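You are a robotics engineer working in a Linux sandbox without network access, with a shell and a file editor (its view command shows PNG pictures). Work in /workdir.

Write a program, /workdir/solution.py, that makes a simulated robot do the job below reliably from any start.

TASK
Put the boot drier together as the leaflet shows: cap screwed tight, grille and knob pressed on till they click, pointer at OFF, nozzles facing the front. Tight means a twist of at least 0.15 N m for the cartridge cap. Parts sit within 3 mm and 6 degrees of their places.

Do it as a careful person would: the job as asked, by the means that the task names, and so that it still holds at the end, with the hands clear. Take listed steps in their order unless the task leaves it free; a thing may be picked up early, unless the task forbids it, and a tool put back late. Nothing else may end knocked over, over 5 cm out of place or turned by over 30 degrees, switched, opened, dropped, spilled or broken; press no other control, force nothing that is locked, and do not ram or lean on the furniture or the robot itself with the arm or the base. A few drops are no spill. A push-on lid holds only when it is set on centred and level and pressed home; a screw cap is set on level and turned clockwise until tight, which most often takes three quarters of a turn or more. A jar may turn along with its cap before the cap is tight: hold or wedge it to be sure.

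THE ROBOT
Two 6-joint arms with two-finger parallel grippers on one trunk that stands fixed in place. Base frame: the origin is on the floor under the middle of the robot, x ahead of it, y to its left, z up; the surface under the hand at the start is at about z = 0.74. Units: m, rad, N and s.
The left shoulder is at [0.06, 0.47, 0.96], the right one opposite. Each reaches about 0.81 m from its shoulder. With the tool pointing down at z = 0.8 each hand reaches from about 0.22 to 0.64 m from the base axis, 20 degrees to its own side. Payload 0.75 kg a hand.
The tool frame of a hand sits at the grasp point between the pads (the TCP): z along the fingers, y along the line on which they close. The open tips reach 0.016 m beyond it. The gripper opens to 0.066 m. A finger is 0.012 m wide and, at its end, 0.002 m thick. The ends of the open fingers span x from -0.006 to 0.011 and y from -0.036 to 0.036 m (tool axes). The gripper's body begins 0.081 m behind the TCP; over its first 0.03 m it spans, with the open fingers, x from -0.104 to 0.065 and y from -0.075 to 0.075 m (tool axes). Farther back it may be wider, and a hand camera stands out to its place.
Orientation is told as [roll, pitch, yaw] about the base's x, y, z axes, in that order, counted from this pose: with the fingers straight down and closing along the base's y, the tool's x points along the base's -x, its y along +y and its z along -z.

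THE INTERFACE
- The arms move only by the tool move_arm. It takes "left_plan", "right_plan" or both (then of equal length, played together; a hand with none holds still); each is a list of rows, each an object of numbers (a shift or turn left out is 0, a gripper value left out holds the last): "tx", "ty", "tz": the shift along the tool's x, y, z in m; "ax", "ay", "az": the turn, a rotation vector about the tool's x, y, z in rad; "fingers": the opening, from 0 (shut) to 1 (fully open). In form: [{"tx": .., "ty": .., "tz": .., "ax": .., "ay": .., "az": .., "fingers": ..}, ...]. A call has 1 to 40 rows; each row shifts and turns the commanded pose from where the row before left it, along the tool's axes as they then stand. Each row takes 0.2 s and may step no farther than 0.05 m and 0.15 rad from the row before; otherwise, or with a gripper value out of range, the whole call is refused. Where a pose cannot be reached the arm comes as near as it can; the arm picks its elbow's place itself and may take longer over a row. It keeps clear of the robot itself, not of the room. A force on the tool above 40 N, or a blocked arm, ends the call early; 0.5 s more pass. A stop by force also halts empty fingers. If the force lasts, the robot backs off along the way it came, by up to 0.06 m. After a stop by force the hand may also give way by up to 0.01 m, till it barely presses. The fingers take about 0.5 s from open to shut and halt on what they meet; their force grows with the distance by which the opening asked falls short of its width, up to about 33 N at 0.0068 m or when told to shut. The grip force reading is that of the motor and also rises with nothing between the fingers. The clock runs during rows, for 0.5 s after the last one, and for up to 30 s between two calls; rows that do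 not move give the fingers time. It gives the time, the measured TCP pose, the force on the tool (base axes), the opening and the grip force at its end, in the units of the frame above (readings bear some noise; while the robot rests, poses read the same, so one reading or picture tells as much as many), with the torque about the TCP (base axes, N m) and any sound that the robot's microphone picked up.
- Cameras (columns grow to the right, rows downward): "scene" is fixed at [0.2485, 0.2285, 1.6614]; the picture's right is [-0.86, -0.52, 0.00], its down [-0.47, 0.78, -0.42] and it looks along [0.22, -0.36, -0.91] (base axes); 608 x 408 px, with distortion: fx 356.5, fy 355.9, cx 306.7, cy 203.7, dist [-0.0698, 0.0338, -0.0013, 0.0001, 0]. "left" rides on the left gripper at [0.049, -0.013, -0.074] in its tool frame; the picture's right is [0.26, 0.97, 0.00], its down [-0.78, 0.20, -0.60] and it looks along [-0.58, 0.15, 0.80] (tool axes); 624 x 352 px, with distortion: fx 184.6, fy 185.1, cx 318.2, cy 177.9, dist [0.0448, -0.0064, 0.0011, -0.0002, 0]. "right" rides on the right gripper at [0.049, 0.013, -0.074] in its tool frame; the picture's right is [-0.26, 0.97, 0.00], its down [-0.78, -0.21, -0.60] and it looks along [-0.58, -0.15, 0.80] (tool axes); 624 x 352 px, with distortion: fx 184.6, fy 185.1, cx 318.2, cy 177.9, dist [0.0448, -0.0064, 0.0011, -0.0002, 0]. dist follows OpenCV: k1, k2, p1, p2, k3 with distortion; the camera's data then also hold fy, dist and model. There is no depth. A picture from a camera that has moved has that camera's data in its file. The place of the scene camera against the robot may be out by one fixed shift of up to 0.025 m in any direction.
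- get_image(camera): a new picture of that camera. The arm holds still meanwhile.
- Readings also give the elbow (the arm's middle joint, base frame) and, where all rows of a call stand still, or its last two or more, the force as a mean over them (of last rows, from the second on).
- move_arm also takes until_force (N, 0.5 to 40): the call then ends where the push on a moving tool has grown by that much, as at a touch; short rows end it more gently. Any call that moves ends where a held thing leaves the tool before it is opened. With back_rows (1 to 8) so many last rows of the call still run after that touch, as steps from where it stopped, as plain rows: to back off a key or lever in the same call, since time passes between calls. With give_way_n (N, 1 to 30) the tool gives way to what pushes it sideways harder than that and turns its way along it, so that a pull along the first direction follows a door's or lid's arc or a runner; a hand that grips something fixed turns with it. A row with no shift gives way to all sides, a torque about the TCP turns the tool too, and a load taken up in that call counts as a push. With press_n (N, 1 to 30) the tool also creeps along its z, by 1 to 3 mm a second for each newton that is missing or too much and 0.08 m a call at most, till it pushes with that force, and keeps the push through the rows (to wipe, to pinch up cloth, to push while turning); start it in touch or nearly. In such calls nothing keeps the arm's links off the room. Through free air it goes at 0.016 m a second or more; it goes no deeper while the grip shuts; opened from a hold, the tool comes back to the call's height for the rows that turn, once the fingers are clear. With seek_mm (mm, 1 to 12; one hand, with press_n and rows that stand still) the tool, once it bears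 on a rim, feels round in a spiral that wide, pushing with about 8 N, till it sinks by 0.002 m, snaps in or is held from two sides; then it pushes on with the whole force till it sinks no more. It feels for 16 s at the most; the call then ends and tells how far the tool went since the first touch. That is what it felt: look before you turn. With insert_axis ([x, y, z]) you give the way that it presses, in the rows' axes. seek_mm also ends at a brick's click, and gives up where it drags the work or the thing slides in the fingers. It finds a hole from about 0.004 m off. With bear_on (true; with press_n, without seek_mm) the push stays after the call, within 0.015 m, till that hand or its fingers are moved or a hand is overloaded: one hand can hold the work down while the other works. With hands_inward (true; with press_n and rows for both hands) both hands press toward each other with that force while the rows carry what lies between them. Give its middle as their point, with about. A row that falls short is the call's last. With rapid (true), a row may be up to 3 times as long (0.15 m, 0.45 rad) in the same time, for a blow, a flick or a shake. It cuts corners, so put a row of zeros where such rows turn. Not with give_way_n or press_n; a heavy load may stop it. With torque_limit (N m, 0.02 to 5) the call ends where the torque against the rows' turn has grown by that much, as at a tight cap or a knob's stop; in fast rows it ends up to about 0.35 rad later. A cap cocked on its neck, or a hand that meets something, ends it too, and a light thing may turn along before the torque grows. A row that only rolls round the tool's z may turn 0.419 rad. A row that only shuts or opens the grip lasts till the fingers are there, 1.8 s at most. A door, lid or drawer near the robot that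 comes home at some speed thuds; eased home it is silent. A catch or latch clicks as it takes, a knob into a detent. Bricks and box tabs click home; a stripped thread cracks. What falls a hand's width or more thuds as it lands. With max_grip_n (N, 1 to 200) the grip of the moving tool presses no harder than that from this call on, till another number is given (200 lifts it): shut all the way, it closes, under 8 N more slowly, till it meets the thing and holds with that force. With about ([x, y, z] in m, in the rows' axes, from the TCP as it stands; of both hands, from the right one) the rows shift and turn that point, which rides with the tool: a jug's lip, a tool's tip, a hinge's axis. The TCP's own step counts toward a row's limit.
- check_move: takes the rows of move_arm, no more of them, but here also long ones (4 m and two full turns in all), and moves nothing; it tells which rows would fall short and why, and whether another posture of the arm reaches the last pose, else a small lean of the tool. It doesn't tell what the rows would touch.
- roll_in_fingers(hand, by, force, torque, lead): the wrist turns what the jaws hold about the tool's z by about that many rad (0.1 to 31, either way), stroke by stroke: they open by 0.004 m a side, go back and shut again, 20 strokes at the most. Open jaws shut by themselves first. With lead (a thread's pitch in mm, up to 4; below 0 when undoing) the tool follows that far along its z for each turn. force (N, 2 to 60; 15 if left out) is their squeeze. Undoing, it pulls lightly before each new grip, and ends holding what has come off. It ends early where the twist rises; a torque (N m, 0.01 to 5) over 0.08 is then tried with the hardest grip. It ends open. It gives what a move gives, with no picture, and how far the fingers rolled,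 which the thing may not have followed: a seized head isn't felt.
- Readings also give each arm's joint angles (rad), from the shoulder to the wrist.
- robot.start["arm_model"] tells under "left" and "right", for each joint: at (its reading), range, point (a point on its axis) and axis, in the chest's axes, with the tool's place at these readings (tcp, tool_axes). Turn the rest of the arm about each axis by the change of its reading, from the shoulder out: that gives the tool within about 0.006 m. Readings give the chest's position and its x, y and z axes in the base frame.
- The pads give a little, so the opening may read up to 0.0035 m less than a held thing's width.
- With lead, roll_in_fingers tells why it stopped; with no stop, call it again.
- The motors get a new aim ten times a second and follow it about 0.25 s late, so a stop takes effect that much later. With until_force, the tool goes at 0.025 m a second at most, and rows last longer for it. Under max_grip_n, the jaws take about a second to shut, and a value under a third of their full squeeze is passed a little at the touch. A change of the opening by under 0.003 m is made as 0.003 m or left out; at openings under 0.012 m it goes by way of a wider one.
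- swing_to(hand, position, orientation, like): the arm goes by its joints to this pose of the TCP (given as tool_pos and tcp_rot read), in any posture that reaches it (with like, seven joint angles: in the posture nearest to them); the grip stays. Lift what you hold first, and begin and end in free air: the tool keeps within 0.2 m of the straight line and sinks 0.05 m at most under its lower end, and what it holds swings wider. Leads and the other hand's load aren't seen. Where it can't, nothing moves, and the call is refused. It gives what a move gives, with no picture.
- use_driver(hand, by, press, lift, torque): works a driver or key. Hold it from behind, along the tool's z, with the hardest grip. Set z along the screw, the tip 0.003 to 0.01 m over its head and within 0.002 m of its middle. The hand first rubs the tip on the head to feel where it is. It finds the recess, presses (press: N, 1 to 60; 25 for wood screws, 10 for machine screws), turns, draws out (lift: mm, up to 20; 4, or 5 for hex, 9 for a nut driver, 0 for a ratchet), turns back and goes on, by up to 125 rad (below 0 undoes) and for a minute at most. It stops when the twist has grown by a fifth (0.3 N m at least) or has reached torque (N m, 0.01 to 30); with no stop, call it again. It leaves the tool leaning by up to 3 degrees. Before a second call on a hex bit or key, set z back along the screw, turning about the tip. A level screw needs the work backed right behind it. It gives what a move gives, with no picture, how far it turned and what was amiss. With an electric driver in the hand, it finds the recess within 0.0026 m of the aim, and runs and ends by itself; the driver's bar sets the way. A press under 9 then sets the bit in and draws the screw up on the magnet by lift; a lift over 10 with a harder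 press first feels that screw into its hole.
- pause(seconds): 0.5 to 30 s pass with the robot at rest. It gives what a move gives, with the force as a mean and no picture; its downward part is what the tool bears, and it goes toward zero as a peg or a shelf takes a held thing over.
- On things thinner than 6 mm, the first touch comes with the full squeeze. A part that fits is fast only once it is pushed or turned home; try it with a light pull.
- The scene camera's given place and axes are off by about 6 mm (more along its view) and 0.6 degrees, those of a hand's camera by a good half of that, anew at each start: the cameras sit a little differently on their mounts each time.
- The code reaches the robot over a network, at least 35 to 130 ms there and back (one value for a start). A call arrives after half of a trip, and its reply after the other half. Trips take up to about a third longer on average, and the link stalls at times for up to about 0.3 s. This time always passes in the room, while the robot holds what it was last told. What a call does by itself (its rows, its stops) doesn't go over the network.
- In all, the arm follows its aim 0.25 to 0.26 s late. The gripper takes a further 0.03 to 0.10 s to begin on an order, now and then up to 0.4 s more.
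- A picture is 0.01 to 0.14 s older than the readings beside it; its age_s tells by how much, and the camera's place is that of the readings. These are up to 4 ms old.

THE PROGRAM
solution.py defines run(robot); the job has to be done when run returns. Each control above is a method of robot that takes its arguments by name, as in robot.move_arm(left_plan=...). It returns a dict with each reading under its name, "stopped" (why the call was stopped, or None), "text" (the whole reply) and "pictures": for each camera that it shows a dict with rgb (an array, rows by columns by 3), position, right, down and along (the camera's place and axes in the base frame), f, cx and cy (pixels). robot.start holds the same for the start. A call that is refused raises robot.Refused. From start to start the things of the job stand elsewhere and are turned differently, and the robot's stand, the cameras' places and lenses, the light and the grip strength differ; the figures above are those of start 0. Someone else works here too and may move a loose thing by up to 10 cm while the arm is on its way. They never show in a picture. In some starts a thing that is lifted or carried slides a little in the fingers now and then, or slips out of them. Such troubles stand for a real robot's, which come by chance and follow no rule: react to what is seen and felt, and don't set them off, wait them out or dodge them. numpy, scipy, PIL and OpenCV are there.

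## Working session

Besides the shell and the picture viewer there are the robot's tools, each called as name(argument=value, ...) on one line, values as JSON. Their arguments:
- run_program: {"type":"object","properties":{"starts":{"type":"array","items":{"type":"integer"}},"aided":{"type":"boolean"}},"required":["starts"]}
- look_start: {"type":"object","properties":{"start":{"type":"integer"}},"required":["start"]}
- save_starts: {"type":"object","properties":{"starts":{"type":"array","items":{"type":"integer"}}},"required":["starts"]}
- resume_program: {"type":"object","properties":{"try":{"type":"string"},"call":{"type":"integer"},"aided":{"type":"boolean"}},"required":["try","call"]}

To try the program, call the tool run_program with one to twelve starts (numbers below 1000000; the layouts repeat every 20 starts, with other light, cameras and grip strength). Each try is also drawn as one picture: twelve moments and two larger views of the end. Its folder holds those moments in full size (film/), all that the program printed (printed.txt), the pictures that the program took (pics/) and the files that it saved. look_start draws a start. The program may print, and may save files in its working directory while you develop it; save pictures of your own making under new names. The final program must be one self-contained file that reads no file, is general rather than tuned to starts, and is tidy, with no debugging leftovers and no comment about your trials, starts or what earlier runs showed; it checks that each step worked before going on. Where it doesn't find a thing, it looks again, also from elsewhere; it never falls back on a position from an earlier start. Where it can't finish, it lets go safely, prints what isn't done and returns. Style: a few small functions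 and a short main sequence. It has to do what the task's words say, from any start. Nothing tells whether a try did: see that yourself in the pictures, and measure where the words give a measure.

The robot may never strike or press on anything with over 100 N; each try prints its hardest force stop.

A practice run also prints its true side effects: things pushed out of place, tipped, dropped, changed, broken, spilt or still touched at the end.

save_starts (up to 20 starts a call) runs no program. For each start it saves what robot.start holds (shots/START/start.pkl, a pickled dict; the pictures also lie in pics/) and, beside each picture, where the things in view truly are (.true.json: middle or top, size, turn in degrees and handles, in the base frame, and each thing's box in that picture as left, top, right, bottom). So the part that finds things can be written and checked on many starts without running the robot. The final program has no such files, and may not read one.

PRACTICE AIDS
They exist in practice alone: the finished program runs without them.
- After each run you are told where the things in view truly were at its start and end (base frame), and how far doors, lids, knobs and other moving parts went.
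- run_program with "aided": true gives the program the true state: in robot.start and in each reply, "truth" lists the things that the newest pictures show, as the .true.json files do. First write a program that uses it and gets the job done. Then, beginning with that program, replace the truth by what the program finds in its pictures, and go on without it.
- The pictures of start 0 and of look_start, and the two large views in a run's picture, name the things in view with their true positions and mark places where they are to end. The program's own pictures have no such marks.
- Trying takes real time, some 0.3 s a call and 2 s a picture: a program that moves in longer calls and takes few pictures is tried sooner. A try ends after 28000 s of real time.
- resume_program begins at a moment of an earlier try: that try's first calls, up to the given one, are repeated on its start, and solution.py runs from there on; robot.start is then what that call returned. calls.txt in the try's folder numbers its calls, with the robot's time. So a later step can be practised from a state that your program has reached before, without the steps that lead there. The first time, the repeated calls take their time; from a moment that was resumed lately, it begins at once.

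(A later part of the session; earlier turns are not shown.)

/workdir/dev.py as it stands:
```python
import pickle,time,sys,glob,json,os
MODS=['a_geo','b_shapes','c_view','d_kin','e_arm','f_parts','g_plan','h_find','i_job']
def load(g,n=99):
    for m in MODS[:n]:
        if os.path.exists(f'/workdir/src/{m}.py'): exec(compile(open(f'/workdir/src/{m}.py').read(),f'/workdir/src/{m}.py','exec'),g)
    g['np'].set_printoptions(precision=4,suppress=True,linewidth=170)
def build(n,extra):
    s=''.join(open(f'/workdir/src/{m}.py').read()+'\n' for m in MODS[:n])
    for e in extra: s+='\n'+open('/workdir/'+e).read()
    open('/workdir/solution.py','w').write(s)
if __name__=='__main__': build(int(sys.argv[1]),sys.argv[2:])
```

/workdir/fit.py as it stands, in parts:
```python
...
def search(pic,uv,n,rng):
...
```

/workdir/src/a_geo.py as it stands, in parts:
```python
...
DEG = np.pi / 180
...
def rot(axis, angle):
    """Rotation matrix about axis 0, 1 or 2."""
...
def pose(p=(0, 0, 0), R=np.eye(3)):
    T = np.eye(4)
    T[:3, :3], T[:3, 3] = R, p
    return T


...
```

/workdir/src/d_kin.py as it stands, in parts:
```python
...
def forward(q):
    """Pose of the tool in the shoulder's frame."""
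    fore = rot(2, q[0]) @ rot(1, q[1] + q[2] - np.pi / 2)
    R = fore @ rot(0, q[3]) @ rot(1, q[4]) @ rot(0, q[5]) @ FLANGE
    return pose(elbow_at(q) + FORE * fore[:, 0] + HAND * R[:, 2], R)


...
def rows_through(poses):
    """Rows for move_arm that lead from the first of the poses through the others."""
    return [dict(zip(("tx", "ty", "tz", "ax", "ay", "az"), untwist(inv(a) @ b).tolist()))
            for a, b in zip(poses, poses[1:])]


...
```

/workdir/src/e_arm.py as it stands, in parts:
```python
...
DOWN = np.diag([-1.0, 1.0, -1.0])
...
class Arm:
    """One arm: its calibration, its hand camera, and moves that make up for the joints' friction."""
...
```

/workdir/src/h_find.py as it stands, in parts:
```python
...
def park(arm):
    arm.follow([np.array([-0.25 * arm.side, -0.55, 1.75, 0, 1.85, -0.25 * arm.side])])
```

```bash
cd /workdir && cat e9.py && cat runs/011_start32/printed.txt | cut -c1-260
```

```text
import pickle,time
KEY={'filter':'pleated air filter','grille':'filter grille','cartridge':'scent cartridge','cap':'cartridge cap','drip catcher':'drip catcher','knob':'timer knob','air duct':'air duct','brace':'duct brace','shoe nozzle':'shoe nozzle'}
LOG=[];TR={}
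def fm(T):x=untwist(T);return np.r_[x[:3]*1000,x[3:]/DEG].round(1)
class Spy:
    def __init__(s,r):s.r=r;s.start=r.start;s.Refused=r.Refused;s.truth=list((r.start.get('truth') or {}).get('things',[]) if isinstance(r.start.get('truth'),dict) else r.start.get('truth') or []);s.n=0;s.last=[]
    def __getattr__(s,n):
        def f(**kw):
            r=getattr(s.r,n)(**kw);s.n+=1
            if n=='get_image':
                t=r.get('truth') or [];s.last=t.get('things',[]) if isinstance(t,dict) else t;s.truth+=s.last
            else:
                extra=[l for l in r['text'].split('\n') if not l.startswith(('t:','left','right','chest','stops so far'))]
                if extra:print('      [%d %s]'%(s.n,n),' / '.join(extra)[:400])
            return r
        return f
def tr(robot,B,part):
    return [(np.round((apply(inv(B),t['centre'])-[0,0,0.74])*1000,0).tolist(),t['yaw']-round(yaw_of(B)/DEG),t.get('tilt')) for t in robot.last if t['name']==KEY[part.name]]
def travel(arm,scene,T,part=None,held=None):
    load=NO_POINTS if held is None else apply(held,part.corners)
    path=route(arm,arm.q,arm.joints(T) if T.ndim==2 else T,scene.blocks(part),arm.opening,load)
    if not path:raise Trouble('no route')
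    arm.follow(path)
def rest(arm,scene):travel(arm,scene,np.array([-0.25*arm.side,-0.55,1.75,0,1.85,-0.25*arm.side]))
def sight(arm,scene,part,reach,tag):
    v=arm.look();sc=scene.screens(part);yaws=[0] if part.turns==ROUND else span(180*DEG,10*DEG) if part.name=='knob' and reach>5*MM else span(reach*12,3*DEG)
    g=likely_poses(v,part.shape,[part.pose@flat(0,0,y) for y in yaws],lattice(span(reach,MM),span(reach,MM),[0]),sc,blur=1.2,keep=6)
    f=best_fit(v,part.shape,g,[0.01,0.01,0.0015,0.01,0.01,0.2 if part.turns!=ROUND else 1e-3],sc)
    LOG.append(dict(tag=tag,name=part.name,pic=v.picture,cam=v.camera,fingers=v.fingers,T=f.pose,tool=arm.tool(),sc=sc));print('   sight %.2f %d'%(f.score,f.count),fm(inv(part.pose)@f.pose));part.pose=f.pose
def err(arm,T,held=np.eye(4)):
    A,Bq=arm.tool()@held,T@held;return np.r_[(A[:3,3]-Bq[:3,3])*1000,untwist(A@inv(Bq))[3:]/DEG].round(1)
def pick(arm,scene,part,grip):
    arm.jaws(grip.open);travel(arm,scene,backed(part.pose@grip.pose));sight(arm,scene,part,12*MM,'far')
    T=part.pose@grip.pose;arm.line(backed(T,28*MM));print('   near',err(arm,backed(T,28*MM)));sight(arm,scene,part,3*MM,'near')
    T=part.pose@grip.pose;arm.line(T);print('   at',err(arm,T));arm.jaws(0);print('   shut %.1f of %.1f'%(arm.opening*1000,grip.width*1000),arm.reply[arm.hand+'_finger_force'])
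    held=inv(arm.tool())@part.pose;arm.line(raised(arm.tool(),20*MM));return held
def inhand(arm,v,part,held,grip,tag):
    pivot=inv(held)@pose(TIP);f=Fit(v,part.shape,arm.tool()@held,[0.003,0.0015,0.003,0.03,0.1,0.03],pivot=pivot,reaches=(6,4,3,2,2))
    new=inv(arm.tool())@f.pose;print('   held %.2f %d'%(f.score,f.count),fm(inv(held)@new));LOG.append(dict(tag=tag,name=part.name,pic=v.picture,cam=v.camera,fingers=v.fingers,T=f.pose,tool=arm.tool()));return new
def put(arm,scene,part,grip,goal,held):
    entry=raised(goal,part.depth);travel(arm,scene,raised(entry,25*MM)@inv(held),part,held);print('   hover',err(arm,raised(entry,25*MM)@inv(held),held))
    for h in(10*MM,1.5*MM):
        v=arm.look();held=inhand(arm,v,part,held,grip,'held')
        sc=np.concatenate([scene.screens(part,drier=False),apply(arm.tool()@held,part.shape.triangles)])
        f=Fit(v,BASE,scene.drier,[0.002]*3+[0.01]*3,sc,pivot=entry);LOG[-1].update(B=f.pose,sc=sc);E=f.pose@entry;print('   base %.2f %d'%(f.score,f.count),fm(inv(entry)@E))
        T=raised(E,h)@inv(held);arm.line(T,5*MM);print('   h',h,err(arm,T,held))
    for k in range(4):
        T=raised(E,-5*MM)@inv(held);arm.line(T,3*MM);e=err(arm,E@inv(held),held);print('   dip',e,arm.reply[arm.hand+'_wrist_force'])
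        if e[2]<-2.8:break
        if k==1:
            arm.send([{'tz':0.}]*3,press_n=8,seek_mm=4,insert_axis=(arm.tool()[:3,:3].T@-UP).tolist());arm.lost_aim();e=err(arm,E@inv(held),held);print('   seek',e)
            if e[2]<-2.8:break
        arm.lead[:]=0;arm.lost_aim();arm.line(raised(E,12*MM)@inv(held));T=raised(E,1.5*MM)@inv(held);arm.line(T,5*MM);print('   h',err(arm,T,held))
    arm.line(raised(E,-part.depth-1*MM)@inv(held),4*MM);print('   down',err(arm,E@inv(held),held),arm.reply[arm.hand+'_wrist_force'])
    down=(arm.tool()[:3,:3].T@-UP).tolist()
    if part.name in('grille','knob'):
        arm.send([{'tz':0.}]*8,press_n=25,insert_axis=down);arm.lost_aim();print('   press',err(arm,E@inv(held),held),arm.reply[arm.hand+'_wrist_force'])
    if part.name=='cap':
        for _ in range(3):
            arm.note(arm.robot.roll_in_fingers(hand=arm.hand,by=9.0,force=25,torque=0.3,lead=3));arm.lost_aim();print('   roll',err(arm,E@inv(held),held))
            if 'twist' in arm.reply['text'] or arm.reply['stopped']:break
    part.pose=goal;arm.jaws(grip.width+10*MM);arm.line(backed(arm.tool()));part.fitted=True
    v=arm.look();sc=scene.screens(part,drier=False);f=Fit(v,part.shape,goal,[0.003]*2+[0.006]+[0.05]*3,scene.screens(part),reaches=(6,4,3,2));print('   after %.2f %d'%(f.score,f.count),fm(inv(goal)@f.pose))
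    LOG.append(dict(tag='after',name=part.name,pic=v.picture,cam=v.camera,fingers=v.fingers,T=f.pose,tool=arm.tool(),B=np.eye(4),sc=sc))
def run(robot):
    np.set_printoptions(precision=1,suppress=True,linewidth=170)
    robot=Spy(robot);arms=[Arm(robot,h) for h in('left','right')];V=[];scene=Scene()
    for a in arms:park(a)
    for a in arms:vs=tour(a);park(a);V+=[(a.hand,v.picture,v.camera,v.fingers) for v in vs]
    pickle.dump((V,robot.truth),open('survey.pkl','wb'))
    T=list({(t['name'],tuple(t['centre'])):t for t in robot.truth if 'centre' in t}.values());b=[t for t in T if t['name']=='boot drier base'][0];B=flat(*b['centre'][:2],b['yaw']*DEG);used=[]
    P=lambda t:inv(B)@flat(*t['centre'][:2],t['yaw']*DEG)
    for p in scene.parts:
        c=sorted([t for t in T if t['name']==KEY[p.name] and t not in used],key=lambda t:-t['centre'][1])[0];used.append(c);p.pose=P(c)@flat(0,0.0033*(p.name=='shoe nozzle'));p.found=p.pose[:3,3]
    lf=[t for t in T if t['name']=='leaflet'];scene.leaflet=P(lf[0])@flat(0,-0.0825);scene.surveyed=True
    try:
        for p in scene.parts:
            if p.name=='knob':
                a=arms[1];rest(arms[0],scene);travel(a,scene,facing(*p.pose[:2,3],0,0,0.14));sight(a,scene,p,12*MM,'knob')
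            pl=Planner(arms,scene,p)
            if p.name=='cap':pl.grips=[g for g in pl.grips if g.lean==0]
            c=pl.direct(p.pose,p.place)
            if not c.arm:print('no plan',p.name);continue
            print(p.name,'call',robot.n,c.arm.hand,'lean',round(c.grip.lean/DEG),'angle',c.grip.angle,'aside',c.grip.aside,'h',c.grip.height)
            for a in arms:
                if a is not c.arm and a.q[1]>-0.45:rest(a,scene)
            held=pick(c.arm,scene,p,c.grip);put(c.arm,scene,p,c.grip,c.goal,held);print('   TRUE',tr(robot,B,p))
        for a in arms:rest(a,scene)
    finally:pickle.dump(LOG,open('log.pkl','wb'))
filter call 32 left lean 0 angle 0 aside 0.0 h 0.014
   sight 0.60 207 [-0.2  0.1 -1.4 -0.2  0.1 -0.4]
   near [ 5.4  2.2 47.5  0.6  0.5  0.8]
   sight 0.61 210 [-0.2 -0.8 -1.5  0.   0.1  0.1]
   at [ 5.6  3.  76.6  0.6  0.4  0.7]
   shut 0.0 of 42.0 23.7
   hover [-2.8  0.  -5.6 -0.6  0.3  0.3]
   held 0.31 211 [-0.9 -4.3  1.7 -2.   4.7  0. ]
   base 0.76 413 [-0.8  0.2 -0.6 -0.4  0.1 -0.1]
   h 0.01 [ -2.7  -2.2 -11.2  -1.1   0.8   0.6]
   held 0.53 203 [ 0.1  1.  -7.   0.6  1.5  0.1]
   base 0.75 428 [-1.2  0.2  0.3 -0.2 -0.1  0.3]
   h 0.0015 [ 0.1  0.2  0.8 -0.1  0.  -0.1]
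   dip [ 0.2  0.1 -3.3  0.1 -0.3  0.1] [3.6, -2.9, 3.4]
   down [ 0.8  0.5 -8.8  0.3 -0.1 -0.2] [-4.9, 6.8, 1.0]
   after 0.66 136 [-1.7 -0.6 -2.2  0.7  5.9  0.1]
   TRUE [([-187.0, -152.0, 10.0], -5.0, 0)]
grille call 50 left lean 0 angle 180 aside 0.0 h 0.007
   sight 0.96 389 [-0.7 -1.   1.6  0.   0.5  0.5]
   near [-0.6 -1.  -1.  -0.4  0.1  0.4]
   sight 0.10 505 [-0.1  0.5 -0.2 -0.  -0.1 -2.9]
   at [ 1.9 -0.3  0.   0.1 -0.4 -0.5]
   shut 0.0 of 51.0 24.3
   hover [-4.3  2.9 -4.1  0.7  1.1  1. ]
   held 0.35 288 [-1.6 -0.3  2.9 -0.2  8.2 -1. ]
   base 0.58 358 [ 0.5 -0.8  0.7  0.2  0.6  0.6]
   h 0.01 [-4.1  3.2 -3.8  0.8  0.8  0.8]
   held 0.20 286 [-0.3  0.7  0.3 -0.1  2.  -1. ]
   base 0.55 385 [ 0.8 -0.8  0.7  0.1  0.6  0.6]
   h 0.0015 [-0.1  0.4 -0.  -0.1  0.3  0.2]
   dip [ 0.1 -1.1 -8.  -0.1  0.  -0.2] [3.4, -3.7, 2.7]
   down [ -0.2  -1.  -10.3  -0.3   0.2   0. ] [-3.0, 3.8, 3.0]
   press [  1.1   1.2 -21.    0.2  -0.2   0.2] [-10.4, 8.8, 29.2]
      [67 move_arm] stops so far: 1, the hardest at 40 N / stopped in row 1 (left hand): the force on the tool passed its limit at 40 N (the readings are from after the stop); the commanded pose is now the measured one
      [68 move_arm] stops so far: 1, the hardest at 40 N
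   after 0.36 399 [ 0.8 -0.2  6.2  0.2 -0.1  0. ]
   TRUE [([-265.0, 51.0, 7.0], -79.0, 0)]
cartridge call 69 left lean -8 angle 180 aside 0.0 h 0.038
      [70 move_arm] stops so far: 1, the hardest at 40 N
      [71 move_arm] stops so far: 1, the hardest at 40 N
   sight 0.89 59 [ 0.1 -0.7  0.3  0.   0.1 -0. ]
      [73 move_arm] stops so far: 1, the hardest at 40 N
   near [ 0.6 -0.6  1.8  0.2 -0.2  0.3]
   sight 0.87 79 [-0.1 -0.   0.9 -0.1  0.5 -0. ]
      [75 move_arm] stops so far: 1, the hardest at 40 N
   at [ 0.3 -0.1  3.7 -0.1  0.3  0.3]
      [76 move_arm] stops so far: 1, the hardest at 40 N
   shut 23.4 of 25.0 33.0
      [77 move_arm] stops so far: 1, the hardest at 40 N
      [78 move_arm] stops so far: 1, the hardest at 40 N
   hover [ 2.3 -2.   1.  -0.  -0.3 -0.4]
   held 0.82 90 [ 0.6  0.3 -0.3 -0.  -0.9  0. ]
   base 0.91 384 [ 0.3  0.2  0.5 -0.  -0.   0. ]
      [80 move_arm] stops so far: 1, the hardest at 40 N
   h 0.01 [ 0.5 -1.8 -1.5  0.  -0.2 -0.2]
   held 0.82 89 [ 0.1 -0.1  0.2 -0.2 -0.1 -0.1]
   base 0.87 395 [ 0.4  0.1  0.6 -0.  -0.  -0. ]
      [82 move_arm] stops so far: 1, the hardest at 40 N
   h 0.0015 [ 0.3 -0.6  0.2 -0.4  0.2  0. ]
      [83 move_arm] stops so far: 1, the hardest at 40 N
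   dip [-0.1 -0.5 -4.7 -0.2 -0.2  0.1] [0.9, -1.3, 4.5]
      [84 move_arm] stops so far: 1, the hardest at 40 N
   down [ -0.8  -0.2 -36.7   0.3   0.3   0.1] [1.2, -1.5, 4.4]
      [85 move_arm] stops so far: 1, the hardest at 40 N
      [86 move_arm] stops so far: 1, the hardest at 40 N
   after 0.87 42 [ 0.6  0.3 -2.2 -0.6  0.1 -0.1]
   TRUE [([-97.0, -40.0, 55.0], 135.0, 0)]
cap call 87 left lean 0 angle 0 aside 0.0 h 0.012
      [88 move_arm] stops so far: 1, the hardest at 40 N
      [89 move_arm] stops so far: 1, the hardest at 40 N
   sight 0.83 96 [-1.3  0.   1.9 -0.1 -0.  -0. ]
      [91 move_arm] stops so far: 1, the hardest at 40 N
   near [ 0.3 -0.2 -1.5  0.2 -0.2  0.2]
   sight 0.80 127 [-0.1  0.1  0.2  0.1 -0.1  0. ]
      [93 move_arm] stops so far: 1, the hardest at 40 N
   at [ 0.1  0.5  0.9 -0.   0.1  0. ]
      [94 move_arm] stops so far: 1, the hardest at 40 N
   shut 40.3 of 42.0 32.9
      [95 move_arm] stops so far: 1, the hardest at 40 N
      [96 move_arm] stops so far: 1, the hardest at 40 N
   hover [-2.3  4.4  3.   1.   0.6  0.2]
   held 0.67 151 [-0.   0.7 -0.1  1.  -0.4  0.3]
   base 0.88 458 [-0.2  0.4  0.6  0.1  0.   0.1]
      [98 move_arm] stops so far: 1, the hardest at 40 N
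   h 0.01 [-0.9  0.6 -2.4  0.2  0.   0.4]
   held 0.66 151 [-0.  -0.   0.1  0.2 -0.   0. ]
   base 0.88 473 [-0.3  0.3  0.5  0.1  0.1  0.1]
      [100 move_arm] stops so far: 1, the hardest at 40 N
   h 0.0015 [-1.2 -0.8 -0.9 -0.5 -0.1 -0.2]
      [101 move_arm] stops so far: 1, the hardest at 40 N
   dip [-0.7  1.4 -4.9  0.3  0.3  0.1] [2.5, -1.1, 3.8]
      [102 move_arm] stops so far: 1, the hardest at 40 N
   down [  0.1  -0.3 -17.1   0.1  -0.3   0.1] [0.5, 0.6, 21.7]
      [103 roll_in_fingers] stops so far: 1, the hardest at 40 N / fingers rolled: 7.365 / strokes: 6
   roll [  -0.2    1.7  -30.3   -2.    -1.1 -107.7]
      [104 roll_in_fingers] stops so far: 1, the hardest at 40 N / fingers rolled: 4.887 / strokes: 4 / stopped: the twist at the wrist rose to the torque asked for
   roll [ -0.9   0.8 -31.7  -1.   -0.1 -75.1]
      [105 move_arm] stops so far: 1, the hardest at 40 N
      [106 move_arm] stops so far: 1, the hardest at 40 N
   after 0.88 98 [-0.3 -0.9  0.2  1.3  0.6  0.3]
   TRUE [([-96.0, -41.0, 74.0], 0.0, 0)]
drip catcher call 107 right lean -8 angle 180 aside 0.0 h 0.011
      [108 move_arm] stops so far: 1, the hardest at 40 N
      [109 move_arm] stops so far: 1, the hardest at 40 N
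      [110 move_arm] stops so far: 1, the hardest at 40 N
   sight 0.83 473 [ 0.5  0.7  1.  -0.9  0.1 -0.4]
      [112 move_arm] stops so far: 1, the hardest at 40 N
   near [-0.9 -0.2  1.4 -0.2 -0.   0.2]
   sight 0.76 561 [-0.3  0.4  0.2  0.3  0.1  0. ]
      [114 move_arm] stops so far: 1, the hardest at 40 N
   at [-0.2  0.1  1.3 -0.2  0.1 -0. ]
      [115 move_arm] stops so far: 1, the hardest at 40 N
   shut 48.8 of 50.0 32.7
      [116 move_arm] stops so far: 1, the hardest at 40 N
      [117 move_arm] stops so far: 1, the hardest at 40 N
   hover [ 0.2  4.   0.5  0.3 -0.3 -0.2]
   held 0.60 683 [-0.1  0.7  2.   0.8 -2.1 -0. ]
   base 0.95 125 [-0.6 -1.7  0.5 -0.   0.1  0.2]
      [119 move_arm] stops so far: 1, the hardest at 40 N
   h 0.01 [-0.4  3.4  1.1  0.6 -0.2 -0.3]
   held 0.63 687 [-0.   0.  -0.   0.1  0.   0. ]
   base 0.95 194 [-0.6 -2.   0.8 -0.   0.2  0.2]
      [121 move_arm] stops so far: 1, the hardest at 40 N
   h 0.0015 [ 0.1  0.2  0.1 -0.  -0.1  0.1]
      [122 move_arm] stops so far: 1, the hardest at 40 N
   dip [-0.1 -0.6 -4.4 -0.2  0.   0.1] [0.8, -1.6, 5.9]
      [123 move_arm] stops so far: 1, the hardest at 40 N
   down [-0.9 -0.4 -4.7 -0.1  0.4  0. ] [1.4, 1.9, 7.3]
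      [124 move_arm] stops so far: 1, the hardest at 40 N
      [125 move_arm] stops so far: 1, the hardest at 40 N
   after 0.87 403 [ 0.1 -1.8  0.8 -1.3 -1.   0.1]
   TRUE [([-0.0, -41.0, 62.0], 180.0, 0)]
      [127 move_arm] stops so far: 1, the hardest at 40 N
      [128 move_arm] stops so far: 1, the hardest at 40 N
   sight 0.58 76 [-1.5  0.6  0.6 -0.  -0.  -8.6]
knob call 129 right lean -8 angle 210 aside 0.0 h 0.01
      [130 move_arm] stops so far: 1, the hardest at 40 N
      [131 move_arm] stops so far: 1, the hardest at 40 N
   sight 0.58 91 [ 0.9  0.2  1.8  0.  -0.   6.6]
      [133 move_arm] stops so far: 1, the hardest at 40 N
   near [-0.1  0.1 -0.   0.3 -0.2  0. ]
   sight 0.72 118 [ 0.1 -0.7  1.3  0.2  0.2  0.6]
      [135 move_arm] stops so far: 1, the hardest at 40 N
   at [-0.4  1.2  7.2 -0.1  0.1 -0.3]
      [136 move_arm] stops so far: 1, the hardest at 40 N
   shut 28.4 of 28.0 33.2
      [137 move_arm] stops so far: 1, the hardest at 40 N
      [138 move_arm] stops so far: 1, the hardest at 40 N
   hover [-1.6  1.7 -4.1 -0.4  0.1  0.1]
   held 0.70 130 [ 2.6  0.9  3.3  2.3 -5.3 -0.5]
   base 0.95 372 [ 1.1  1.6  0.5 -0.2 -0.1  0.1]
      [140 move_arm] stops so far: 1, the hardest at 40 N
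   h 0.01 [ 2.2  0.8 -4.9 -0.1 -0.6 -0.4]
   held 0.70 132 [ 0.1  0.   0.3  0.  -0.1 -0.5]
   base 0.90 413 [ 1.   1.6  0.3 -0.1 -0.1  0.2]
      [142 move_arm] stops so far: 1, the hardest at 40 N
   h 0.0015 [ 3.   0.1 -0.4 -0.  -0.5 -0.1]
      [143 move_arm] stops so far: 1, the hardest at 40 N
   dip [ 2.4  0.2 -1.8  0.  -0.4  0.1] [-5.4, -10.7, 4.1]
      [144 move_arm] stops so far: 1, the hardest at 40 N
      [145 move_arm] stops so far: 1, the hardest at 40 N
   h [ 0.9 -0.6  2.3 -0.1 -0.2  0.3]
      [146 move_arm] stops so far: 1, the hardest at 40 N
   dip [-2.1 -1.6  2.4  0.2  0.5  0.2] [-4.3, -7.0, 6.9]
      [147 move_arm] the right tool went since the first touch: [0.0013, -0.0039, -0.0047] / stops so far: 1, the hardest at 40 N / stopped in row 3 (right hand): it sank and bears again, or is held from two sides; the commanded pose is now the measured one
   seek [ 0.6 -0.3 -2.7  0.7  1.9 -0.1]
      [148 move_arm] stops so far: 1, the hardest at 40 N
      [149 move_arm] stops so far: 1, the hardest at 40 N
   h [-0.3  1.5  3.9  0.5  0.3 -0.3]
      [150 move_arm] stops so far: 1, the hardest at 40 N
   dip [-0.7  1.2  5.1  0.3  0.3  0.3] [-6.5, -13.7, 15.2]
      [151 move_arm] stops so far: 1, the hardest at 40 N
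      [152 move_arm] stops so far: 1, the hardest at 40 N
   h [ 0.4 -0.8 -3.8 -0.2 -0.4  0.3]
      [153 move_arm] stops so far: 1, the hardest at 40 N
   dip [ 0.3 -0.5 -3.2 -0.   0.   0.1] [3.0, 6.7, 12.7]
      [154 move_arm] stops so far: 1, the hardest at 40 N
   down [ 0.4 -0.2 -3.7  0.   0.2 -0.2] [0.6, 1.9, 17.5]
      [155 move_arm] heard: snap / stops so far: 1, the hardest at 40 N
   press [ 1.1 -0.2 -5.   0.2  0.3 -0.3] [-5.0, -7.3, 27.2]
      [156 move_arm] stops so far: 1, the hardest at 40 N
      [157 move_arm] stops so far: 1, the hardest at 40 N
   after 0.77 107 [ 4.5  0.2 10.5 -2.8 -1.3  1.8]
   TRUE [([98.0, -44.0, 71.0], -2.0, 0)]
air duct call 158 left lean 0 angle 0 aside 0.0 h 0.14
      [159 move_arm] stops so far: 1, the hardest at 40 N
      [160 move_arm] stops so far: 1, the hardest at 40 N
      [161 move_arm] stops so far: 1, the hardest at 40 N
   sight 0.84 217 [ 2.  -0.4  0.7 -0.3  0.1  0.6]
      [163 move_arm] stops so far: 1, the hardest at 40 N
   near [ 1.3 -1.3 -0.  -0.2 -0.2 -0.4]
   sight 0.82 287 [-0.1  0.9  0.5  0.1  0.1  0. ]
      [165 move_arm] stops so far: 1, the hardest at 40 N
   at [-0.9  0.5 -0.5 -0.3  0.   0.2]
      [166 move_arm] stops so far: 1, the hardest at 40 N
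   shut 27.2 of 28.0 32.8
      [167 move_arm] stops so far: 1, the hardest at 40 N
      [168 move_arm] stops so far: 1, the hardest at 40 N
   hover [-0.9  4.6  5.   1.1 -0.1  0.2]
   held 0.78 342 [-0.1 -1.3  0.3 -0.5  0.  -0.1]
   base 0.75 185 [ 0.6 -0.9 -0.1 -0.2  0.1  0.2]
      [170 move_arm] stops so far: 1, the hardest at 40 N
   h 0.01 [-1.6  1.1  1.2  0.5  0.2 -0.1]
   held 0.74 341 [ 0.   0.3  0.   0.1 -0.   0.1]
   base 0.76 200 [ 0.7 -0.7  0.1  0.   0.2  0.1]
      [172 move_arm] stops so far: 1, the hardest at 40 N
   h 0.0015 [-0.2  0.5  0.8  0.1  0.1 -0.2]
      [173 move_arm] stops so far: 1, the hardest at 40 N
   dip [-0.7 -0.8 -6.5 -0.1  0.1 -0.1] [-0.3, 0.6, 2.2]
      [174 move_arm] stops so far: 1, the hardest at 40 N
   down [ -0.1   0.7 -25.6   0.    0.    0.1] [4.6, -4.2, 15.7]
      [175 move_arm] stops so far: 1, the hardest at 40 N
      [176 move_arm] stops so far: 1, the hardest at 40 N
   after 0.82 262 [-0.7 -1.2  3.  -0.3  0.5  0.2]
   TRUE [([-79.0, 40.0, 114.0], 0.0, 0), ([294.0, 136.0, 79.0], -25.0, 0)]
air duct call 177 right lean 8 angle 180 aside 0.0 h 0.11
      [178 move_arm] stops so far: 1, the hardest at 40 N
      [179 move_arm] stops so far: 1, the hardest at 40 N
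      [180 move_arm] stops so far: 1, the hardest at 40 N
   sight 0.69 407 [-0.8 -0.1  1.7 -0.1 -0.1 -0.5]
      [182 move_arm] stops so far: 1, the hardest at 40 N
   near [-1.1  1.9  2.8  0.1 -0.   0.4]
   sight 0.80 376 [ 0.2 -0.2  0.6 -0.  -0.1  0.1]
      [184 move_arm] stops so far: 1, the hardest at 40 N
   at [-2.  -0.1 -3.4 -0.1  0.2 -0.1]
      [185 move_arm] stops so far: 1, the hardest at 40 N
   shut 35.1 of 36.0 33.3
      [186 move_arm] stops so far: 1, the hardest at 40 N
      [187 move_arm] stops so far: 1, the hardest at 40 N
   hover [ 7.   2.9  8.2  1.  -0.3 -1. ]
   held 0.44 584 [-0.1 -0.9  0.6 -0.1 -0.  -0. ]
   base 0.85 147 [ 0.7  0.2  0.9  0.2 -0.3  0.4]
      [189 move_arm] stops so far: 1, the hardest at 40 N
   h 0.01 [ 6.3  3.5 -6.7  0.  -1.4  0.2]
   held 0.42 585 [ 0.  -0.2  0.1 -0.1  0.  -0. ]
   base 0.90 149 [ 0.4  0.5  1.   0.1 -0.1  0.4]
      [191 move_arm] stops so far: 1, the hardest at 40 N
   h 0.0015 [-0.9  1.6 -2.5  0.2 -0.2  0. ]
      [192 move_arm] stops so far: 1, the hardest at 40 N
   dip [-0.9  0.7 -1.4  0.1  0.5 -0. ] [5.2, 7.9, -2.1]
      [193 move_arm] stops so far: 1, the hardest at 40 N
      [194 move_arm] stops so far: 1, the hardest at 40 N
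   h [-0.6 -1.2  2.5 -0.2  0.2  0.2]
      [195 move_arm] stops so far: 1, the hardest at 40 N
   dip [ 0.7 -0.1 -4.1 -0.  -0.  -0.2] [0.9, 3.7, 3.3]
      [196 move_arm] stops so far: 1, the hardest at 40 N
   down [ -0.6   1.  -25.5   0.1   0.1  -0.1] [6.3, 6.4, 15.6]
      [197 move_arm] stops so far: 1, the hardest at 40 N
      [198 move_arm] stops so far: 1, the hardest at 40 N
   after 0.58 320 [ 2.7  0.2  0.2 -0.2 -1.5  0.4]
   TRUE [([-79.0, 40.0, 114.0], 0.0, 0), ([80.0, 41.0, 114.0], 0.0, 0)]
brace call 199 left lean 0 angle 0 aside 0.0 h 0.007
      [200 move_arm] stops so far: 1, the hardest at 40 N
      [201 move_arm] stops so far: 1, the hardest at 40 N
      [202 move_arm] stops so far: 1, the hardest at 40 N
   sight 0.73 472 [-0.1  0.5  1.   0.   0.2 -0.1]
      [204 move_arm] stops so far: 1, the hardest at 40 N
   near [  3.5 -12.1  47.7   2.6   0.7   0.6]
   sight 0.74 468 [-0.1 -0.1  0.1  0.   0.1  0.1]
      [206 move_arm] stops so far: 1, the hardest at 40 N
   at [  3.8 -12.   75.6   2.6   0.5   0.4]
      [207 move_arm] stops so far: 1, the hardest at 40 N
   shut 0.0 of 22.0 25.0
      [208 move_arm] stops so far: 1, the hardest at 40 N
      [209 move_arm] stops so far: 1, the hardest at 40 N
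   hover [ 5.   1.2  1.4  0.1 -0.8 -0.1]
   held 0.28 278 [-0.2 -0.3 -1.6 -0.4 -0.3  0.1]
   base 0.78 187 [ 0.8  0.2 -0.1 -0.1  0.3  0.2]
      [211 move_arm] stops so far: 1, the hardest at 40 N
   h 0.01 [-0.3 -2.6 -6.1 -0.3  0.5 -0.1]
   held 0.36 279 [-0.4 -2.   2.2 -0.8  1.9 -1. ]
   base 0.81 193 [ 0.3 -0.1 -0.7 -0.   0.1  0.2]
      [213 move_arm] stops so far: 1, the hardest at 40 N
   h 0.0015 [-1.8 -1.3  0.3 -0.3  0.2 -0.3]
      [214 move_arm] stops so far: 1, the hardest at 40 N
   dip [-0.6 -0.2 -5.6  0.1  0.  -0. ] [13.9, -18.0, 5.5]
      [215 move_arm] stops so far: 1, the hardest at 40 N
   down [  0.9  -0.7 -33.9   0.1  -0.1   0.2] [7.1, -9.4, 0.6]
      [216 move_arm] stops so far: 1, the hardest at 40 N
      [217 move_arm] stops so far: 1, the hardest at 40 N
   after 0.34 263 [-1.5 -1.1 -4.4  1.2  1.4  1.7]
   TRUE [([35.0, -147.0, 7.0], 2.0, 0)]
shoe nozzle call 218 left lean 0 angle 90 aside 0.0 h 0.012
      [219 move_arm] stops so far: 1, the hardest at 40 N
      [220 move_arm] stops so far: 1, the hardest at 40 N
   sight 0.77 221 [-0.9 -0.9  1.1  0.4 -0.1 -0.4]
      [222 move_arm] stops so far: 1, the hardest at 40 N
   near [ 2.9  0.6  1.2  0.   0.1 -0.5]
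   sight 0.70 306 [ 0.6 -0.5  1.3  0.1 -0.4 -0. ]
      [224 move_arm] stops so far: 1, the hardest at 40 N
   at [ 1.6 -2.1 -0.3 -0.3 -0.  -0.2]
      [225 move_arm] stops so far: 1, the hardest at 40 N
   shut 49.0 of 49.5 32.8
      [226 move_arm] stops so far: 1, the hardest at 40 N
      [227 move_arm] stops so far: 1, the hardest at 40 N
   hover [-5.2  5.   6.   1.1 -0.1  1.3]
   held 0.50 422 [ 1.7 -0.  -0.1  0.1 -0.6 -0.6]
   base 0.76 116 [-0.2 -0.2  0.6 -0.  -0.   0.3]
      [229 move_arm] stops so far: 1, the hardest at 40 N
   h 0.01 [-3.1  3.3  0.7  0.2 -0.3  0.6]
   held 0.50 422 [ 1.3 -0.1  0.2  0.1 -1.1 -0.9]
   base 0.84 132 [-0.2 -0.1 -0.9 -0.1  0.1  0.4]
      [231 move_arm] stops so far: 1, the hardest at 40 N
   h 0.0015 [-0.5 -0.  -1.2 -0.2  0.2 -0.4]
      [232 move_arm] stops so far: 1, the hardest at 40 N
   dip [ 0.2  0.2 -4.4  0.   0.3  0.2] [0.9, 0.2, 3.5]
      [233 move_arm] stops so far: 1, the hardest at 40 N
   down [  2.8   0.8 -17.2   0.2  -0.5  -0.4] [7.0, -7.7, 13.7]
      [234 move_arm] stops so far: 1, the hardest at 40 N
      [235 move_arm] stops so far: 1, the hardest at 40 N
   after 0.73 200 [ 0.2  2.8 -4.   1.7 -1.3  0.2]
   TRUE [([-80.0, 37.0, 204.0], 1.0, 0), ([198.0, 70.0, 34.0], 29.0, 0)]
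shoe nozzle call 236 right lean 15 angle 90 aside 0.0 h 0.012
      [237 move_arm] stops so far: 1, the hardest at 40 N
      [238 move_arm] stops so far: 1, the hardest at 40 N
      [239 move_arm] stops so far: 1, the hardest at 40 N
   sight 0.71 202 [ 1.5  1.4  0.6  0.2  0.2 -0.5]
      [241 move_arm] stops so far: 1, the hardest at 40 N
   near [-15.1   7.8  32.4   3.3   3.1   1.6]
   sight 0.24 278 [-1.1  5.4 -0.4 -0.  -0.  -0.9]
      [243 move_arm] stops so far: 2, the hardest at 40 N / stopped in row 5 (right hand): the force on the tool passed its limit at 40 N (the readings are from after the stop); the commanded pose is now the measured one
   at [-9.4  1.9 60.7  3.9  3.6  2.1]
      [244 move_arm] stops so far: 2, the hardest at 40 N
   shut 0.0 of 49.5 25.7
      [245 move_arm] stops so far: 2, the hardest at 40 N
      [246 move_arm] stops so far: 2, the hardest at 40 N
   hover [-2.4 -6.4  1.5 -0.3 -0.1  1.4]
   held 0.30 299 [ 1.   2.5 -0.6  2.1 -0.1 -1. ]
   base 0.99 33 [ 0.6  0.2  0.2  0.  -0.1  0. ]
      [248 move_arm] stops so far: 2, the hardest at 40 N
   h 0.01 [-3.8 -2.2 -1.6  0.1  0.2 -0.1]
   held 0.30 303 [ 0.1 -0.4  0.3 -0.3  0.   0. ]
   base 0.96 26 [ 0.3 -0.   0.1 -0.  -0.1  0. ]
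      [250 move_arm] stops so far: 2, the hardest at 40 N
   h 0.0015 [ 1.5  1.3 -4.4 -0.1 -0.5 -0. ]
      [251 move_arm] stops so far: 2, the hardest at 40 N
   dip [-1.1 -1.3 -4.6 -0.3  0.1  0.1] [12.4, 19.9, 6.4]
      [252 move_arm] stops so far: 2, the hardest at 40 N
   down [ -1.1  -1.7 -20.2  -0.1   0.2   0.3] [11.5, 19.3, 4.9]
      [253 move_arm] stops so far: 2, the hardest at 40 N
      [254 move_arm] stops so far: 2, the hardest at 40 N
   after 0.49 178 [ 1.3  0.5  0.8 -1.1  0.9  0.1]
   TRUE [([-80.0, 37.0, 204.0], 1.0, 0), ([193.0, 106.0, 34.0], 27.0, 0)]
      [256 move_arm] stops so far: 2, the hardest at 40 N
      [257 move_arm] stops so far: 2, the hardest at 40 N
```

```bash
cd /workdir && sed -n 28,45p runs/011_start32/calls.txt | cut -c1-400; ls runs/011_start32; cat > e10.py <<'EOF'
def run(robot):
    np.set_printoptions(precision=3,suppress=True,linewidth=170)
    print(robot.start['text'])
    rows=[{'tz':0.008}]*5
    r=robot.check_move(left_plan=rows);print(r['text'])
    r=robot.move_arm(left_plan=rows);print(r['text'])
    print(list(r.keys()))
    r=robot.move_arm(left_plan=[{'tz':-0.02}]);print(r['text'])
EOF
python3 dev.py 4 e10.py
```

```text
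28 52.1 s move_arm
29 52.1 s get_image
30 55.3 s move_arm
31 55.3 s get_image
32 59.5 s move_arm
33 60.6 s move_arm
34 64.3 s move_arm
35 64.4 s get_image
36 65.6 s move_arm
37 65.7 s get_image
38 66.7 s move_arm
39 68.0 s move_arm
40 69.5 s move_arm
41 73.4 s move_arm
42 73.4 s get_image
43 75.2 s move_arm
44 75.3 s get_image
45 76.9 s move_arm
calls.txt
film
film.png
log.pkl
pics
printed.txt
solution.py
survey.pkl
```

resume_program(try="011_start32", call=34)

```text
start 32: the program ran to its end; ended at 66 s after 3 calls; force stops 0; side effects: none; picture: runs/012_start32/film.png
truly, at the start (base frame, m): boot drier base middle [0.365, 0.065, 0.775], turned -90.0 degrees; pleated air filter middle [0.213, 0.252, 0.75], turned -95.0 degrees; scent cartridge middle [0.226, 0.184, 0.765], turned 123.0 degrees; drip catcher middle [0.319, -0.168, 0.749], turned -99.0 degrees; air duct middle [0.488, 0.191, 0.819], turned 68.0 degrees; shoe nozzle middle [0.485, 0.285, 0.774], turned -122.0 degrees; air duct middle [0.501, -0.229, 0.819], turned -115.0 degrees; shoe nozzle middle [0.435, -0.133, 0.774], turned -61.0 degrees; duct brace middle [0.218, 0.03, 0.747], turned -88.0 degrees; filter grille middle [0.324, 0.322, 0.747], turned -168.0 degrees; cartridge cap middle [0.375, 0.248, 0.753], turned -76.0 degrees; timer knob middle [0.226, -0.154, 0.75], turned -156.0 degrees; suede brush middle [0.318, -0.315, 0.749], turned -90.0 degrees; spare laces middle [0.395, -0.315, 0.748], turned -90.0 degrees; red polish tin middle [0.235, -0.315, 0.748], turned -90.0 degrees; leaflet middle [0.64, 0.019, 0.88], turned -90.0 degrees
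truly, at the end (base frame, m): boot drier base middle [0.365, 0.065, 0.775], turned -90.0 degrees; pleated air filter middle [0.213, 0.252, 0.75], turned -95.0 degrees; scent cartridge middle [0.226, 0.184, 0.765], turned 123.0 degrees; drip catcher middle [0.319, -0.168, 0.749], turned -99.0 degrees; air duct middle [0.488, 0.191, 0.819], turned 68.0 degrees; shoe nozzle middle [0.485, 0.285, 0.774], turned -122.0 degrees; air duct middle [0.501, -0.229, 0.819], turned -115.0 degrees; shoe nozzle middle [0.435, -0.133, 0.774], turned -61.0 degrees; duct brace middle [0.218, 0.03, 0.747], turned -88.0 degrees; filter grille middle [0.324, 0.322, 0.747], turned -168.0 degrees; cartridge cap middle [0.375, 0.248, 0.753], turned -76.0 degrees; timer knob middle [0.226, -0.154, 0.75], turned -156.0 degrees; green lace strap middle [0.245, 0.437, 0.757], turned -90.0 degrees; white lace strap middle [0.285, 0.437, 0.757], turned -90.0 degrees; red lace strap middle [0.325, 0.437, 0.757], turned -90.0 degrees; blue lace strap middle [0.365, 0.437, 0.757], turned -90.0 degrees
truly, parts that move: tongue of the washed left trainer turns from 0 (shut) to 50 (open) degrees: -0 at the start, -0 to -0 on the way, -0 at the end; brown box left front ear turns from 90 (shut) to 0 (open) degrees: -0 at the start, -0 to -0 on the way, -0 at the end; brown box left side turns from 90 (shut) to 0 (open) degrees: 0 at the start, 0 to 0 on the way, 0 at the end
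 -0.175]
chest position: [0.0, -0.0001, 0.96]
chest axes: [[1.0, 0.0, 0.0], [0.0, 1.0, 0.0], [0.0, 0.0, 1.0]]
left hand would fall short: row 1, 2, 3, 4, 5 (row 1: the arm would meet the robot's body; short by 0.008 m and 0.0 rad; no clear posture reaches the last pose from here; it does with the tool turned by [0.07, 0.524, 0.017] rad about the base axes)
t: 65.1
left_tool_pos: [0.2166, 0.2399, 0.8377]
left_tcp_rot: [0.054, 0.03, -1.688]
left_wrist_force: [1.0, -1.0, 4.0]
left_torque: [0.23, 0.07, 0.01]
left_opening: 0.058
left_finger_force: 0.1
left_joint angles: [1.018, 0.042, 0.0, 2.351, -0.091, 0.74, -0.604]
left_elbow: [0.0979, 0.409, 1.2568]
left hand out of reach, approached as far as the arm can: row 1 (row 1: the arm would meet the robot's body; short by 0.008 m and 0.0 rad)
right_tool_pos: [0.2403, -0.4242, 1.1578]
right_tcp_rot: [0.042, -0.11, -0.01]
right_wrist_force: [3.5, 2.4, 3.0]
right_torque: [0.08, -0.12, -0.01]
right_opening: 0.0661
right_finger_force: 0.1
right_joint angles: [0.234, -0.581, 0.0, 1.768, 0.014, 1.841, 0.244]
right_elbow: [-0.052, -0.4971, 1.2429]
left joints allow a turn about the tool's z of: [2.443, -0.175]
chest position: [0.0, -0.0001, 0.96]
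chest axes: [[1.0, 0.0, 0.0], [0.0, 1.0, 0.0], [0.0, 0.0, 1.0]]
['stopped', 'text', 't', 'left_tool_pos', 'left_tcp_rot', 'left_wrist_force', 'left_torque', 'left_opening', 'left_finger_force', 'left_joint angles', 'left_elbow', 'left hand out of reach, approached as far as the arm can', 'right_tool_pos', 'right_tcp_rot', 'right_wrist_force', 'right_torque', 'right_opening', 'right_finger_force', 'right_joint angles', 'right_elbow', "left joints allow a turn about the tool's z of", 'chest position', 'chest axes', 'pictures']
t: 65.9
left_tool_pos: [0.211, 0.2451, 0.8475]
left_tcp_rot: [0.033, 0.056, -1.688]
left_wrist_force: [0.0, 0.6, -6.6]
left_torque: [-0.13, -0.14, -0.03]
left_opening: 0.058
left_finger_force: 0.0
left_joint angles: [1.025, 0.014, 0.0, 2.344, -0.086, 0.81, -0.606]
left_elbow: [0.093, 0.4159, 1.259]
right_tool_pos: [0.2403, -0.4242, 1.1578]
right_tcp_rot: [0.042, -0.108, -0.01]
right_wrist_force: [3.1, 1.8, 2.8]
right_torque: [0.09, -0.16, -0.03]
right_opening: 0.0661
right_finger_force: 0.0
right_joint angles: [0.234, -0.581, 0.0, 1.768, 0.014, 1.841, 0.244]
right_elbow: [-0.052, -0.4971, 1.2429]
left joints allow a turn about the tool's z of: [2.443, -3.665]
chest position: [0.0, -0.0001, 0.96]
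chest axes: [[1.0, 0.0, 0.0], [0.0, 1.0, 0.0], [0.0, 0.0, 1.0]]
```

```bash
cd /workdir && cat > e10.py <<'EOF'
import pickle,re
def run(robot):
    arm=Arm(robot,'left');res=[]
    park(arm)
    here=arm.shoulder@forward(arm.aim)
    for y in (-0.1,-0.05,0,0.05,0.1,0.15,0.2,0.25,0.3,0.35,0.4,0.47):
        for yaw in (0,-45,-90,-135,45,90,135):
            for lean in (0,):
                R=rot(2,yaw*DEG)@rot(1,-lean*DEG)@DOWN
                P=[here,pose((0.33,y,1.0),R),pose((0.33,y,0.765),R)]+[pose((0.28-0.005*k,y,0.765),R) for k in range(36)]
                try:t=robot.check_move(left_plan=rows_through(P))['text']
                except robot.Refused as e:t='refused '+str(e)
                t=[l for l in t.split('\n') if 'short' in l or 'refused' in l or 'reach' in l]
                res.append((y,yaw,lean,t))
    pickle.dump(res,open('probe.pkl','wb'))
EOF
python3 dev.py 8 e10.py
```

```text
(no output)
```

run_program(starts=[32])

```text
start 32: the program ran to its end; ended at 8 s after 85 calls; force stops 0; side effects: none; picture: runs/013_start32/film.png
truly, at the start (base frame, m): boot drier base middle [0.365, 0.065, 0.775], turned -90.0 degrees; pleated air filter middle [0.213, 0.252, 0.75], turned -95.0 degrees; scent cartridge middle [0.226, 0.184, 0.765], turned 123.0 degrees; drip catcher middle [0.319, -0.168, 0.749], turned -99.0 degrees; air duct middle [0.488, 0.191, 0.819], turned 68.0 degrees; shoe nozzle middle [0.485, 0.285, 0.774], turned -122.0 degrees; air duct middle [0.501, -0.229, 0.819], turned -115.0 degrees; shoe nozzle middle [0.435, -0.133, 0.774], turned -61.0 degrees; duct brace middle [0.218, 0.03, 0.747], turned -88.0 degrees; filter grille middle [0.324, 0.322, 0.747], turned -168.0 degrees; cartridge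 cap middle [0.375, 0.248, 0.753], turned -76.0 degrees; timer knob middle [0.226, -0.154, 0.75], turned -156.0 degrees; suede brush middle [0.318, -0.315, 0.749], turned -90.0 degrees; spare laces middle [0.395, -0.315, 0.748], turned -90.0 degrees; red polish tin middle [0.235, -0.315, 0.748], turned -90.0 degrees; leaflet middle [0.64, 0.019, 0.88], turned -90.0 degrees
truly, at the end (base frame, m): boot drier base middle [0.365, 0.065, 0.775], turned -90.0 degrees; pleated air filter middle [0.213, 0.252, 0.75], turned -95.0 degrees; scent cartridge middle [0.226, 0.184, 0.765], turned 123.0 degrees; drip catcher middle [0.319, -0.168, 0.749], turned -99.0 degrees; air duct middle [0.488, 0.191, 0.819], turned 68.0 degrees; shoe nozzle middle [0.485, 0.285, 0.774], turned -122.0 degrees; air duct middle [0.501, -0.229, 0.819], turned -115.0 degrees; shoe nozzle middle [0.435, -0.133, 0.774], turned -61.0 degrees; duct brace middle [0.218, 0.03, 0.747], turned -88.0 degrees; filter grille middle [0.324, 0.322, 0.747], turned -168.0 degrees; cartridge cap middle [0.375, 0.248, 0.753], turned -76.0 degrees; timer knob middle [0.226, -0.154, 0.75], turned -156.0 degrees; tongue of the washed left trainer middle [0.362, 0.552, 0.828], turned to -0.0 degrees (shut 0.0, open 50.0); suede brush middle [0.318, -0.315, 0.749], turned -90.0 degrees; spare laces middle [0.395, -0.315, 0.748], turned -90.0 degrees; red polish tin middle [0.235, -0.315, 0.748], turned -90.0 degrees
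truly, parts that move: tongue of the washed left trainer turns from 0 (shut) to 50 (open) degrees: -0 at the start, -0 to -0 on the way, -0 at the end
```

```bash
cd /workdir && python3 -c "
import pickle
for y,yaw,lean,t in pickle.load(open('runs/013_start32/probe.pkl','rb')):
    s=' | '.join(t)
    import re
    m=re.search(r'fall short: row (\d+).*?\(row \d+: (.*?);',s)
    print(y,yaw,(round(0.28-0.005*(int(m[1])-3),3),m[2]) if m else s[:200])
"
```

```text
-0.1 0 (0.29, 'the arm is stretched')
-0.1 -45 (0.29, 'the arm is stretched')
-0.1 -90 (0.29, 'the arm is stretched')
-0.1 -135 (0.29, 'the arm is stretched')
-0.1 45 (0.29, 'the arm is stretched')
-0.1 90 (0.29, 'the arm is stretched')
-0.1 135 (0.29, 'joint 6 at its end (1 is at the shoulder)')
-0.05 0 (0.29, 'the arm is stretched')
-0.05 -45 (0.29, 'the arm is stretched')
-0.05 -90 (0.29, 'the arm is stretched')
-0.05 -135 (0.29, 'the arm is stretched')
-0.05 45 (0.29, 'the arm is stretched')
-0.05 90 (0.29, 'the arm is stretched')
-0.05 135 (0.29, 'joint 6 at its end (1 is at the shoulder)')
0 0 (0.2, "the arm would meet the robot's body")
0 -45 (0.23, "the arm would meet the robot's body")
0 -90 (0.23, "the arm would meet the robot's body")
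0 -135 (0.23, "the arm would meet the robot's body")
0 45 (0.23, "the arm would meet the robot's body")
0 90 (0.23, "the arm would meet the robot's body")
0 135 (0.29, 'joint 6 at its end (1 is at the shoulder)')
0.05 0 (0.2, "the arm would meet the robot's body")
0.05 -45 (0.23, "the arm would meet the robot's body")
0.05 -90 (0.23, "the arm would meet the robot's body")
0.05 -135 (0.23, "the arm would meet the robot's body")
0.05 45 (0.23, "the arm would meet the robot's body")
0.05 90 (0.23, "the arm would meet the robot's body")
0.05 135 (0.29, 'joint 6 at its end (1 is at the shoulder)')
0.1 0 (0.195, "the arm would meet the robot's body")
0.1 -45 (0.23, "the arm would meet the robot's body")
0.1 -90 (0.23, "the arm would meet the robot's body")
0.1 -135 (0.23, "the arm would meet the robot's body")
0.1 45 (0.23, "the arm would meet the robot's body")
0.1 90 (0.23, "the arm would meet the robot's body")
0.1 135 (0.29, 'joint 6 at its end (1 is at the shoulder)')
0.15 0 (0.2, "the arm would meet the robot's body")
0.15 -45 (0.23, "the arm would meet the robot's body")
0.15 -90 (0.23, "the arm would meet the robot's body")
0.15 -135 (0.23, "the arm would meet the robot's body")
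0.15 45 (0.23, "the arm would meet the robot's body")
0.15 90 (0.23, "the arm would meet the robot's body")
0.15 135 (0.29, 'joint 6 at its end (1 is at the shoulder)')
0.2 0 (0.2, "the arm would meet the robot's body")
0.2 -45 (0.23, "the arm would meet the robot's body")
0.2 -90 (0.23, "the arm would meet the robot's body")
0.2 -135 (0.23, "the arm would meet the robot's body")
0.2 45 (0.23, "the arm would meet the robot's body")
0.2 90 (0.23, "the arm would meet the robot's body")
0.2 135 (0.29, 'joint 6 at its end (1 is at the shoulder)')
0.25 0 (0.2, "the arm would meet the robot's body")
0.25 -45 (0.23, "the arm would meet the robot's body")
0.25 -90 (0.23, "the arm would meet the robot's body")
0.25 -135 (0.23, "the arm would meet the robot's body")
0.25 45 (0.23, "the arm would meet the robot's body")
0.25 90 (0.23, "the arm would meet the robot's body")
0.25 135 (0.28, 'joint 6 at its end (1 is at the shoulder)')
0.3 0 (0.2, "the arm would meet the robot's body")
0.3 -45 (0.23, "the arm would meet the robot's body")
0.3 -90 (0.23, "the arm would meet the robot's body")
0.3 -135 (0.23, "the arm would meet the robot's body")
0.3 45 (0.23, "the arm would meet the robot's body")
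0.3 90 (0.23, "the arm would meet the robot's body")
0.3 135 (0.23, "the arm would meet the robot's body")
0.35 0 (0.195, "the arm would meet the robot's body")
0.35 -45 (0.23, "the arm would meet the robot's body")
0.35 -90 (0.23, "the arm would meet the robot's body")
0.35 -135 (0.23, "the arm would meet the robot's body")
0.35 45 (0.23, "the arm would meet the robot's body")
0.35 90 (0.23, "the arm would meet the robot's body")
0.35 135 (0.245, "the arm would meet the robot's body")
0.4 0 (0.195, "the arm would meet the robot's body")
0.4 -45 (0.23, "the arm would meet the robot's body")
0.4 -90 (0.23, "the arm would meet the robot's body")
0.4 -135 (0.23, "the arm would meet the robot's body")
0.4 45 (0.23, "the arm would meet the robot's body")
0.4 90 (0.23, "the arm would meet the robot's body")
0.4 135 (0.25, "the arm would meet the robot's body")
0.47 0 (0.225, "the arm would meet the robot's body")
0.47 -45 (0.23, "the arm would meet the robot's body")
0.47 -90 (0.235, "the arm would meet the robot's body")
0.47 -135 (0.24, "the arm would meet the robot's body")
0.47 45 (0.23, "the arm would meet the robot's body")
0.47 90 (0.24, "the arm would meet the robot's body")
0.47 135 (0.245, "the arm would meet the robot's body")
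```

View /workdir/runs/013_start32/film.png

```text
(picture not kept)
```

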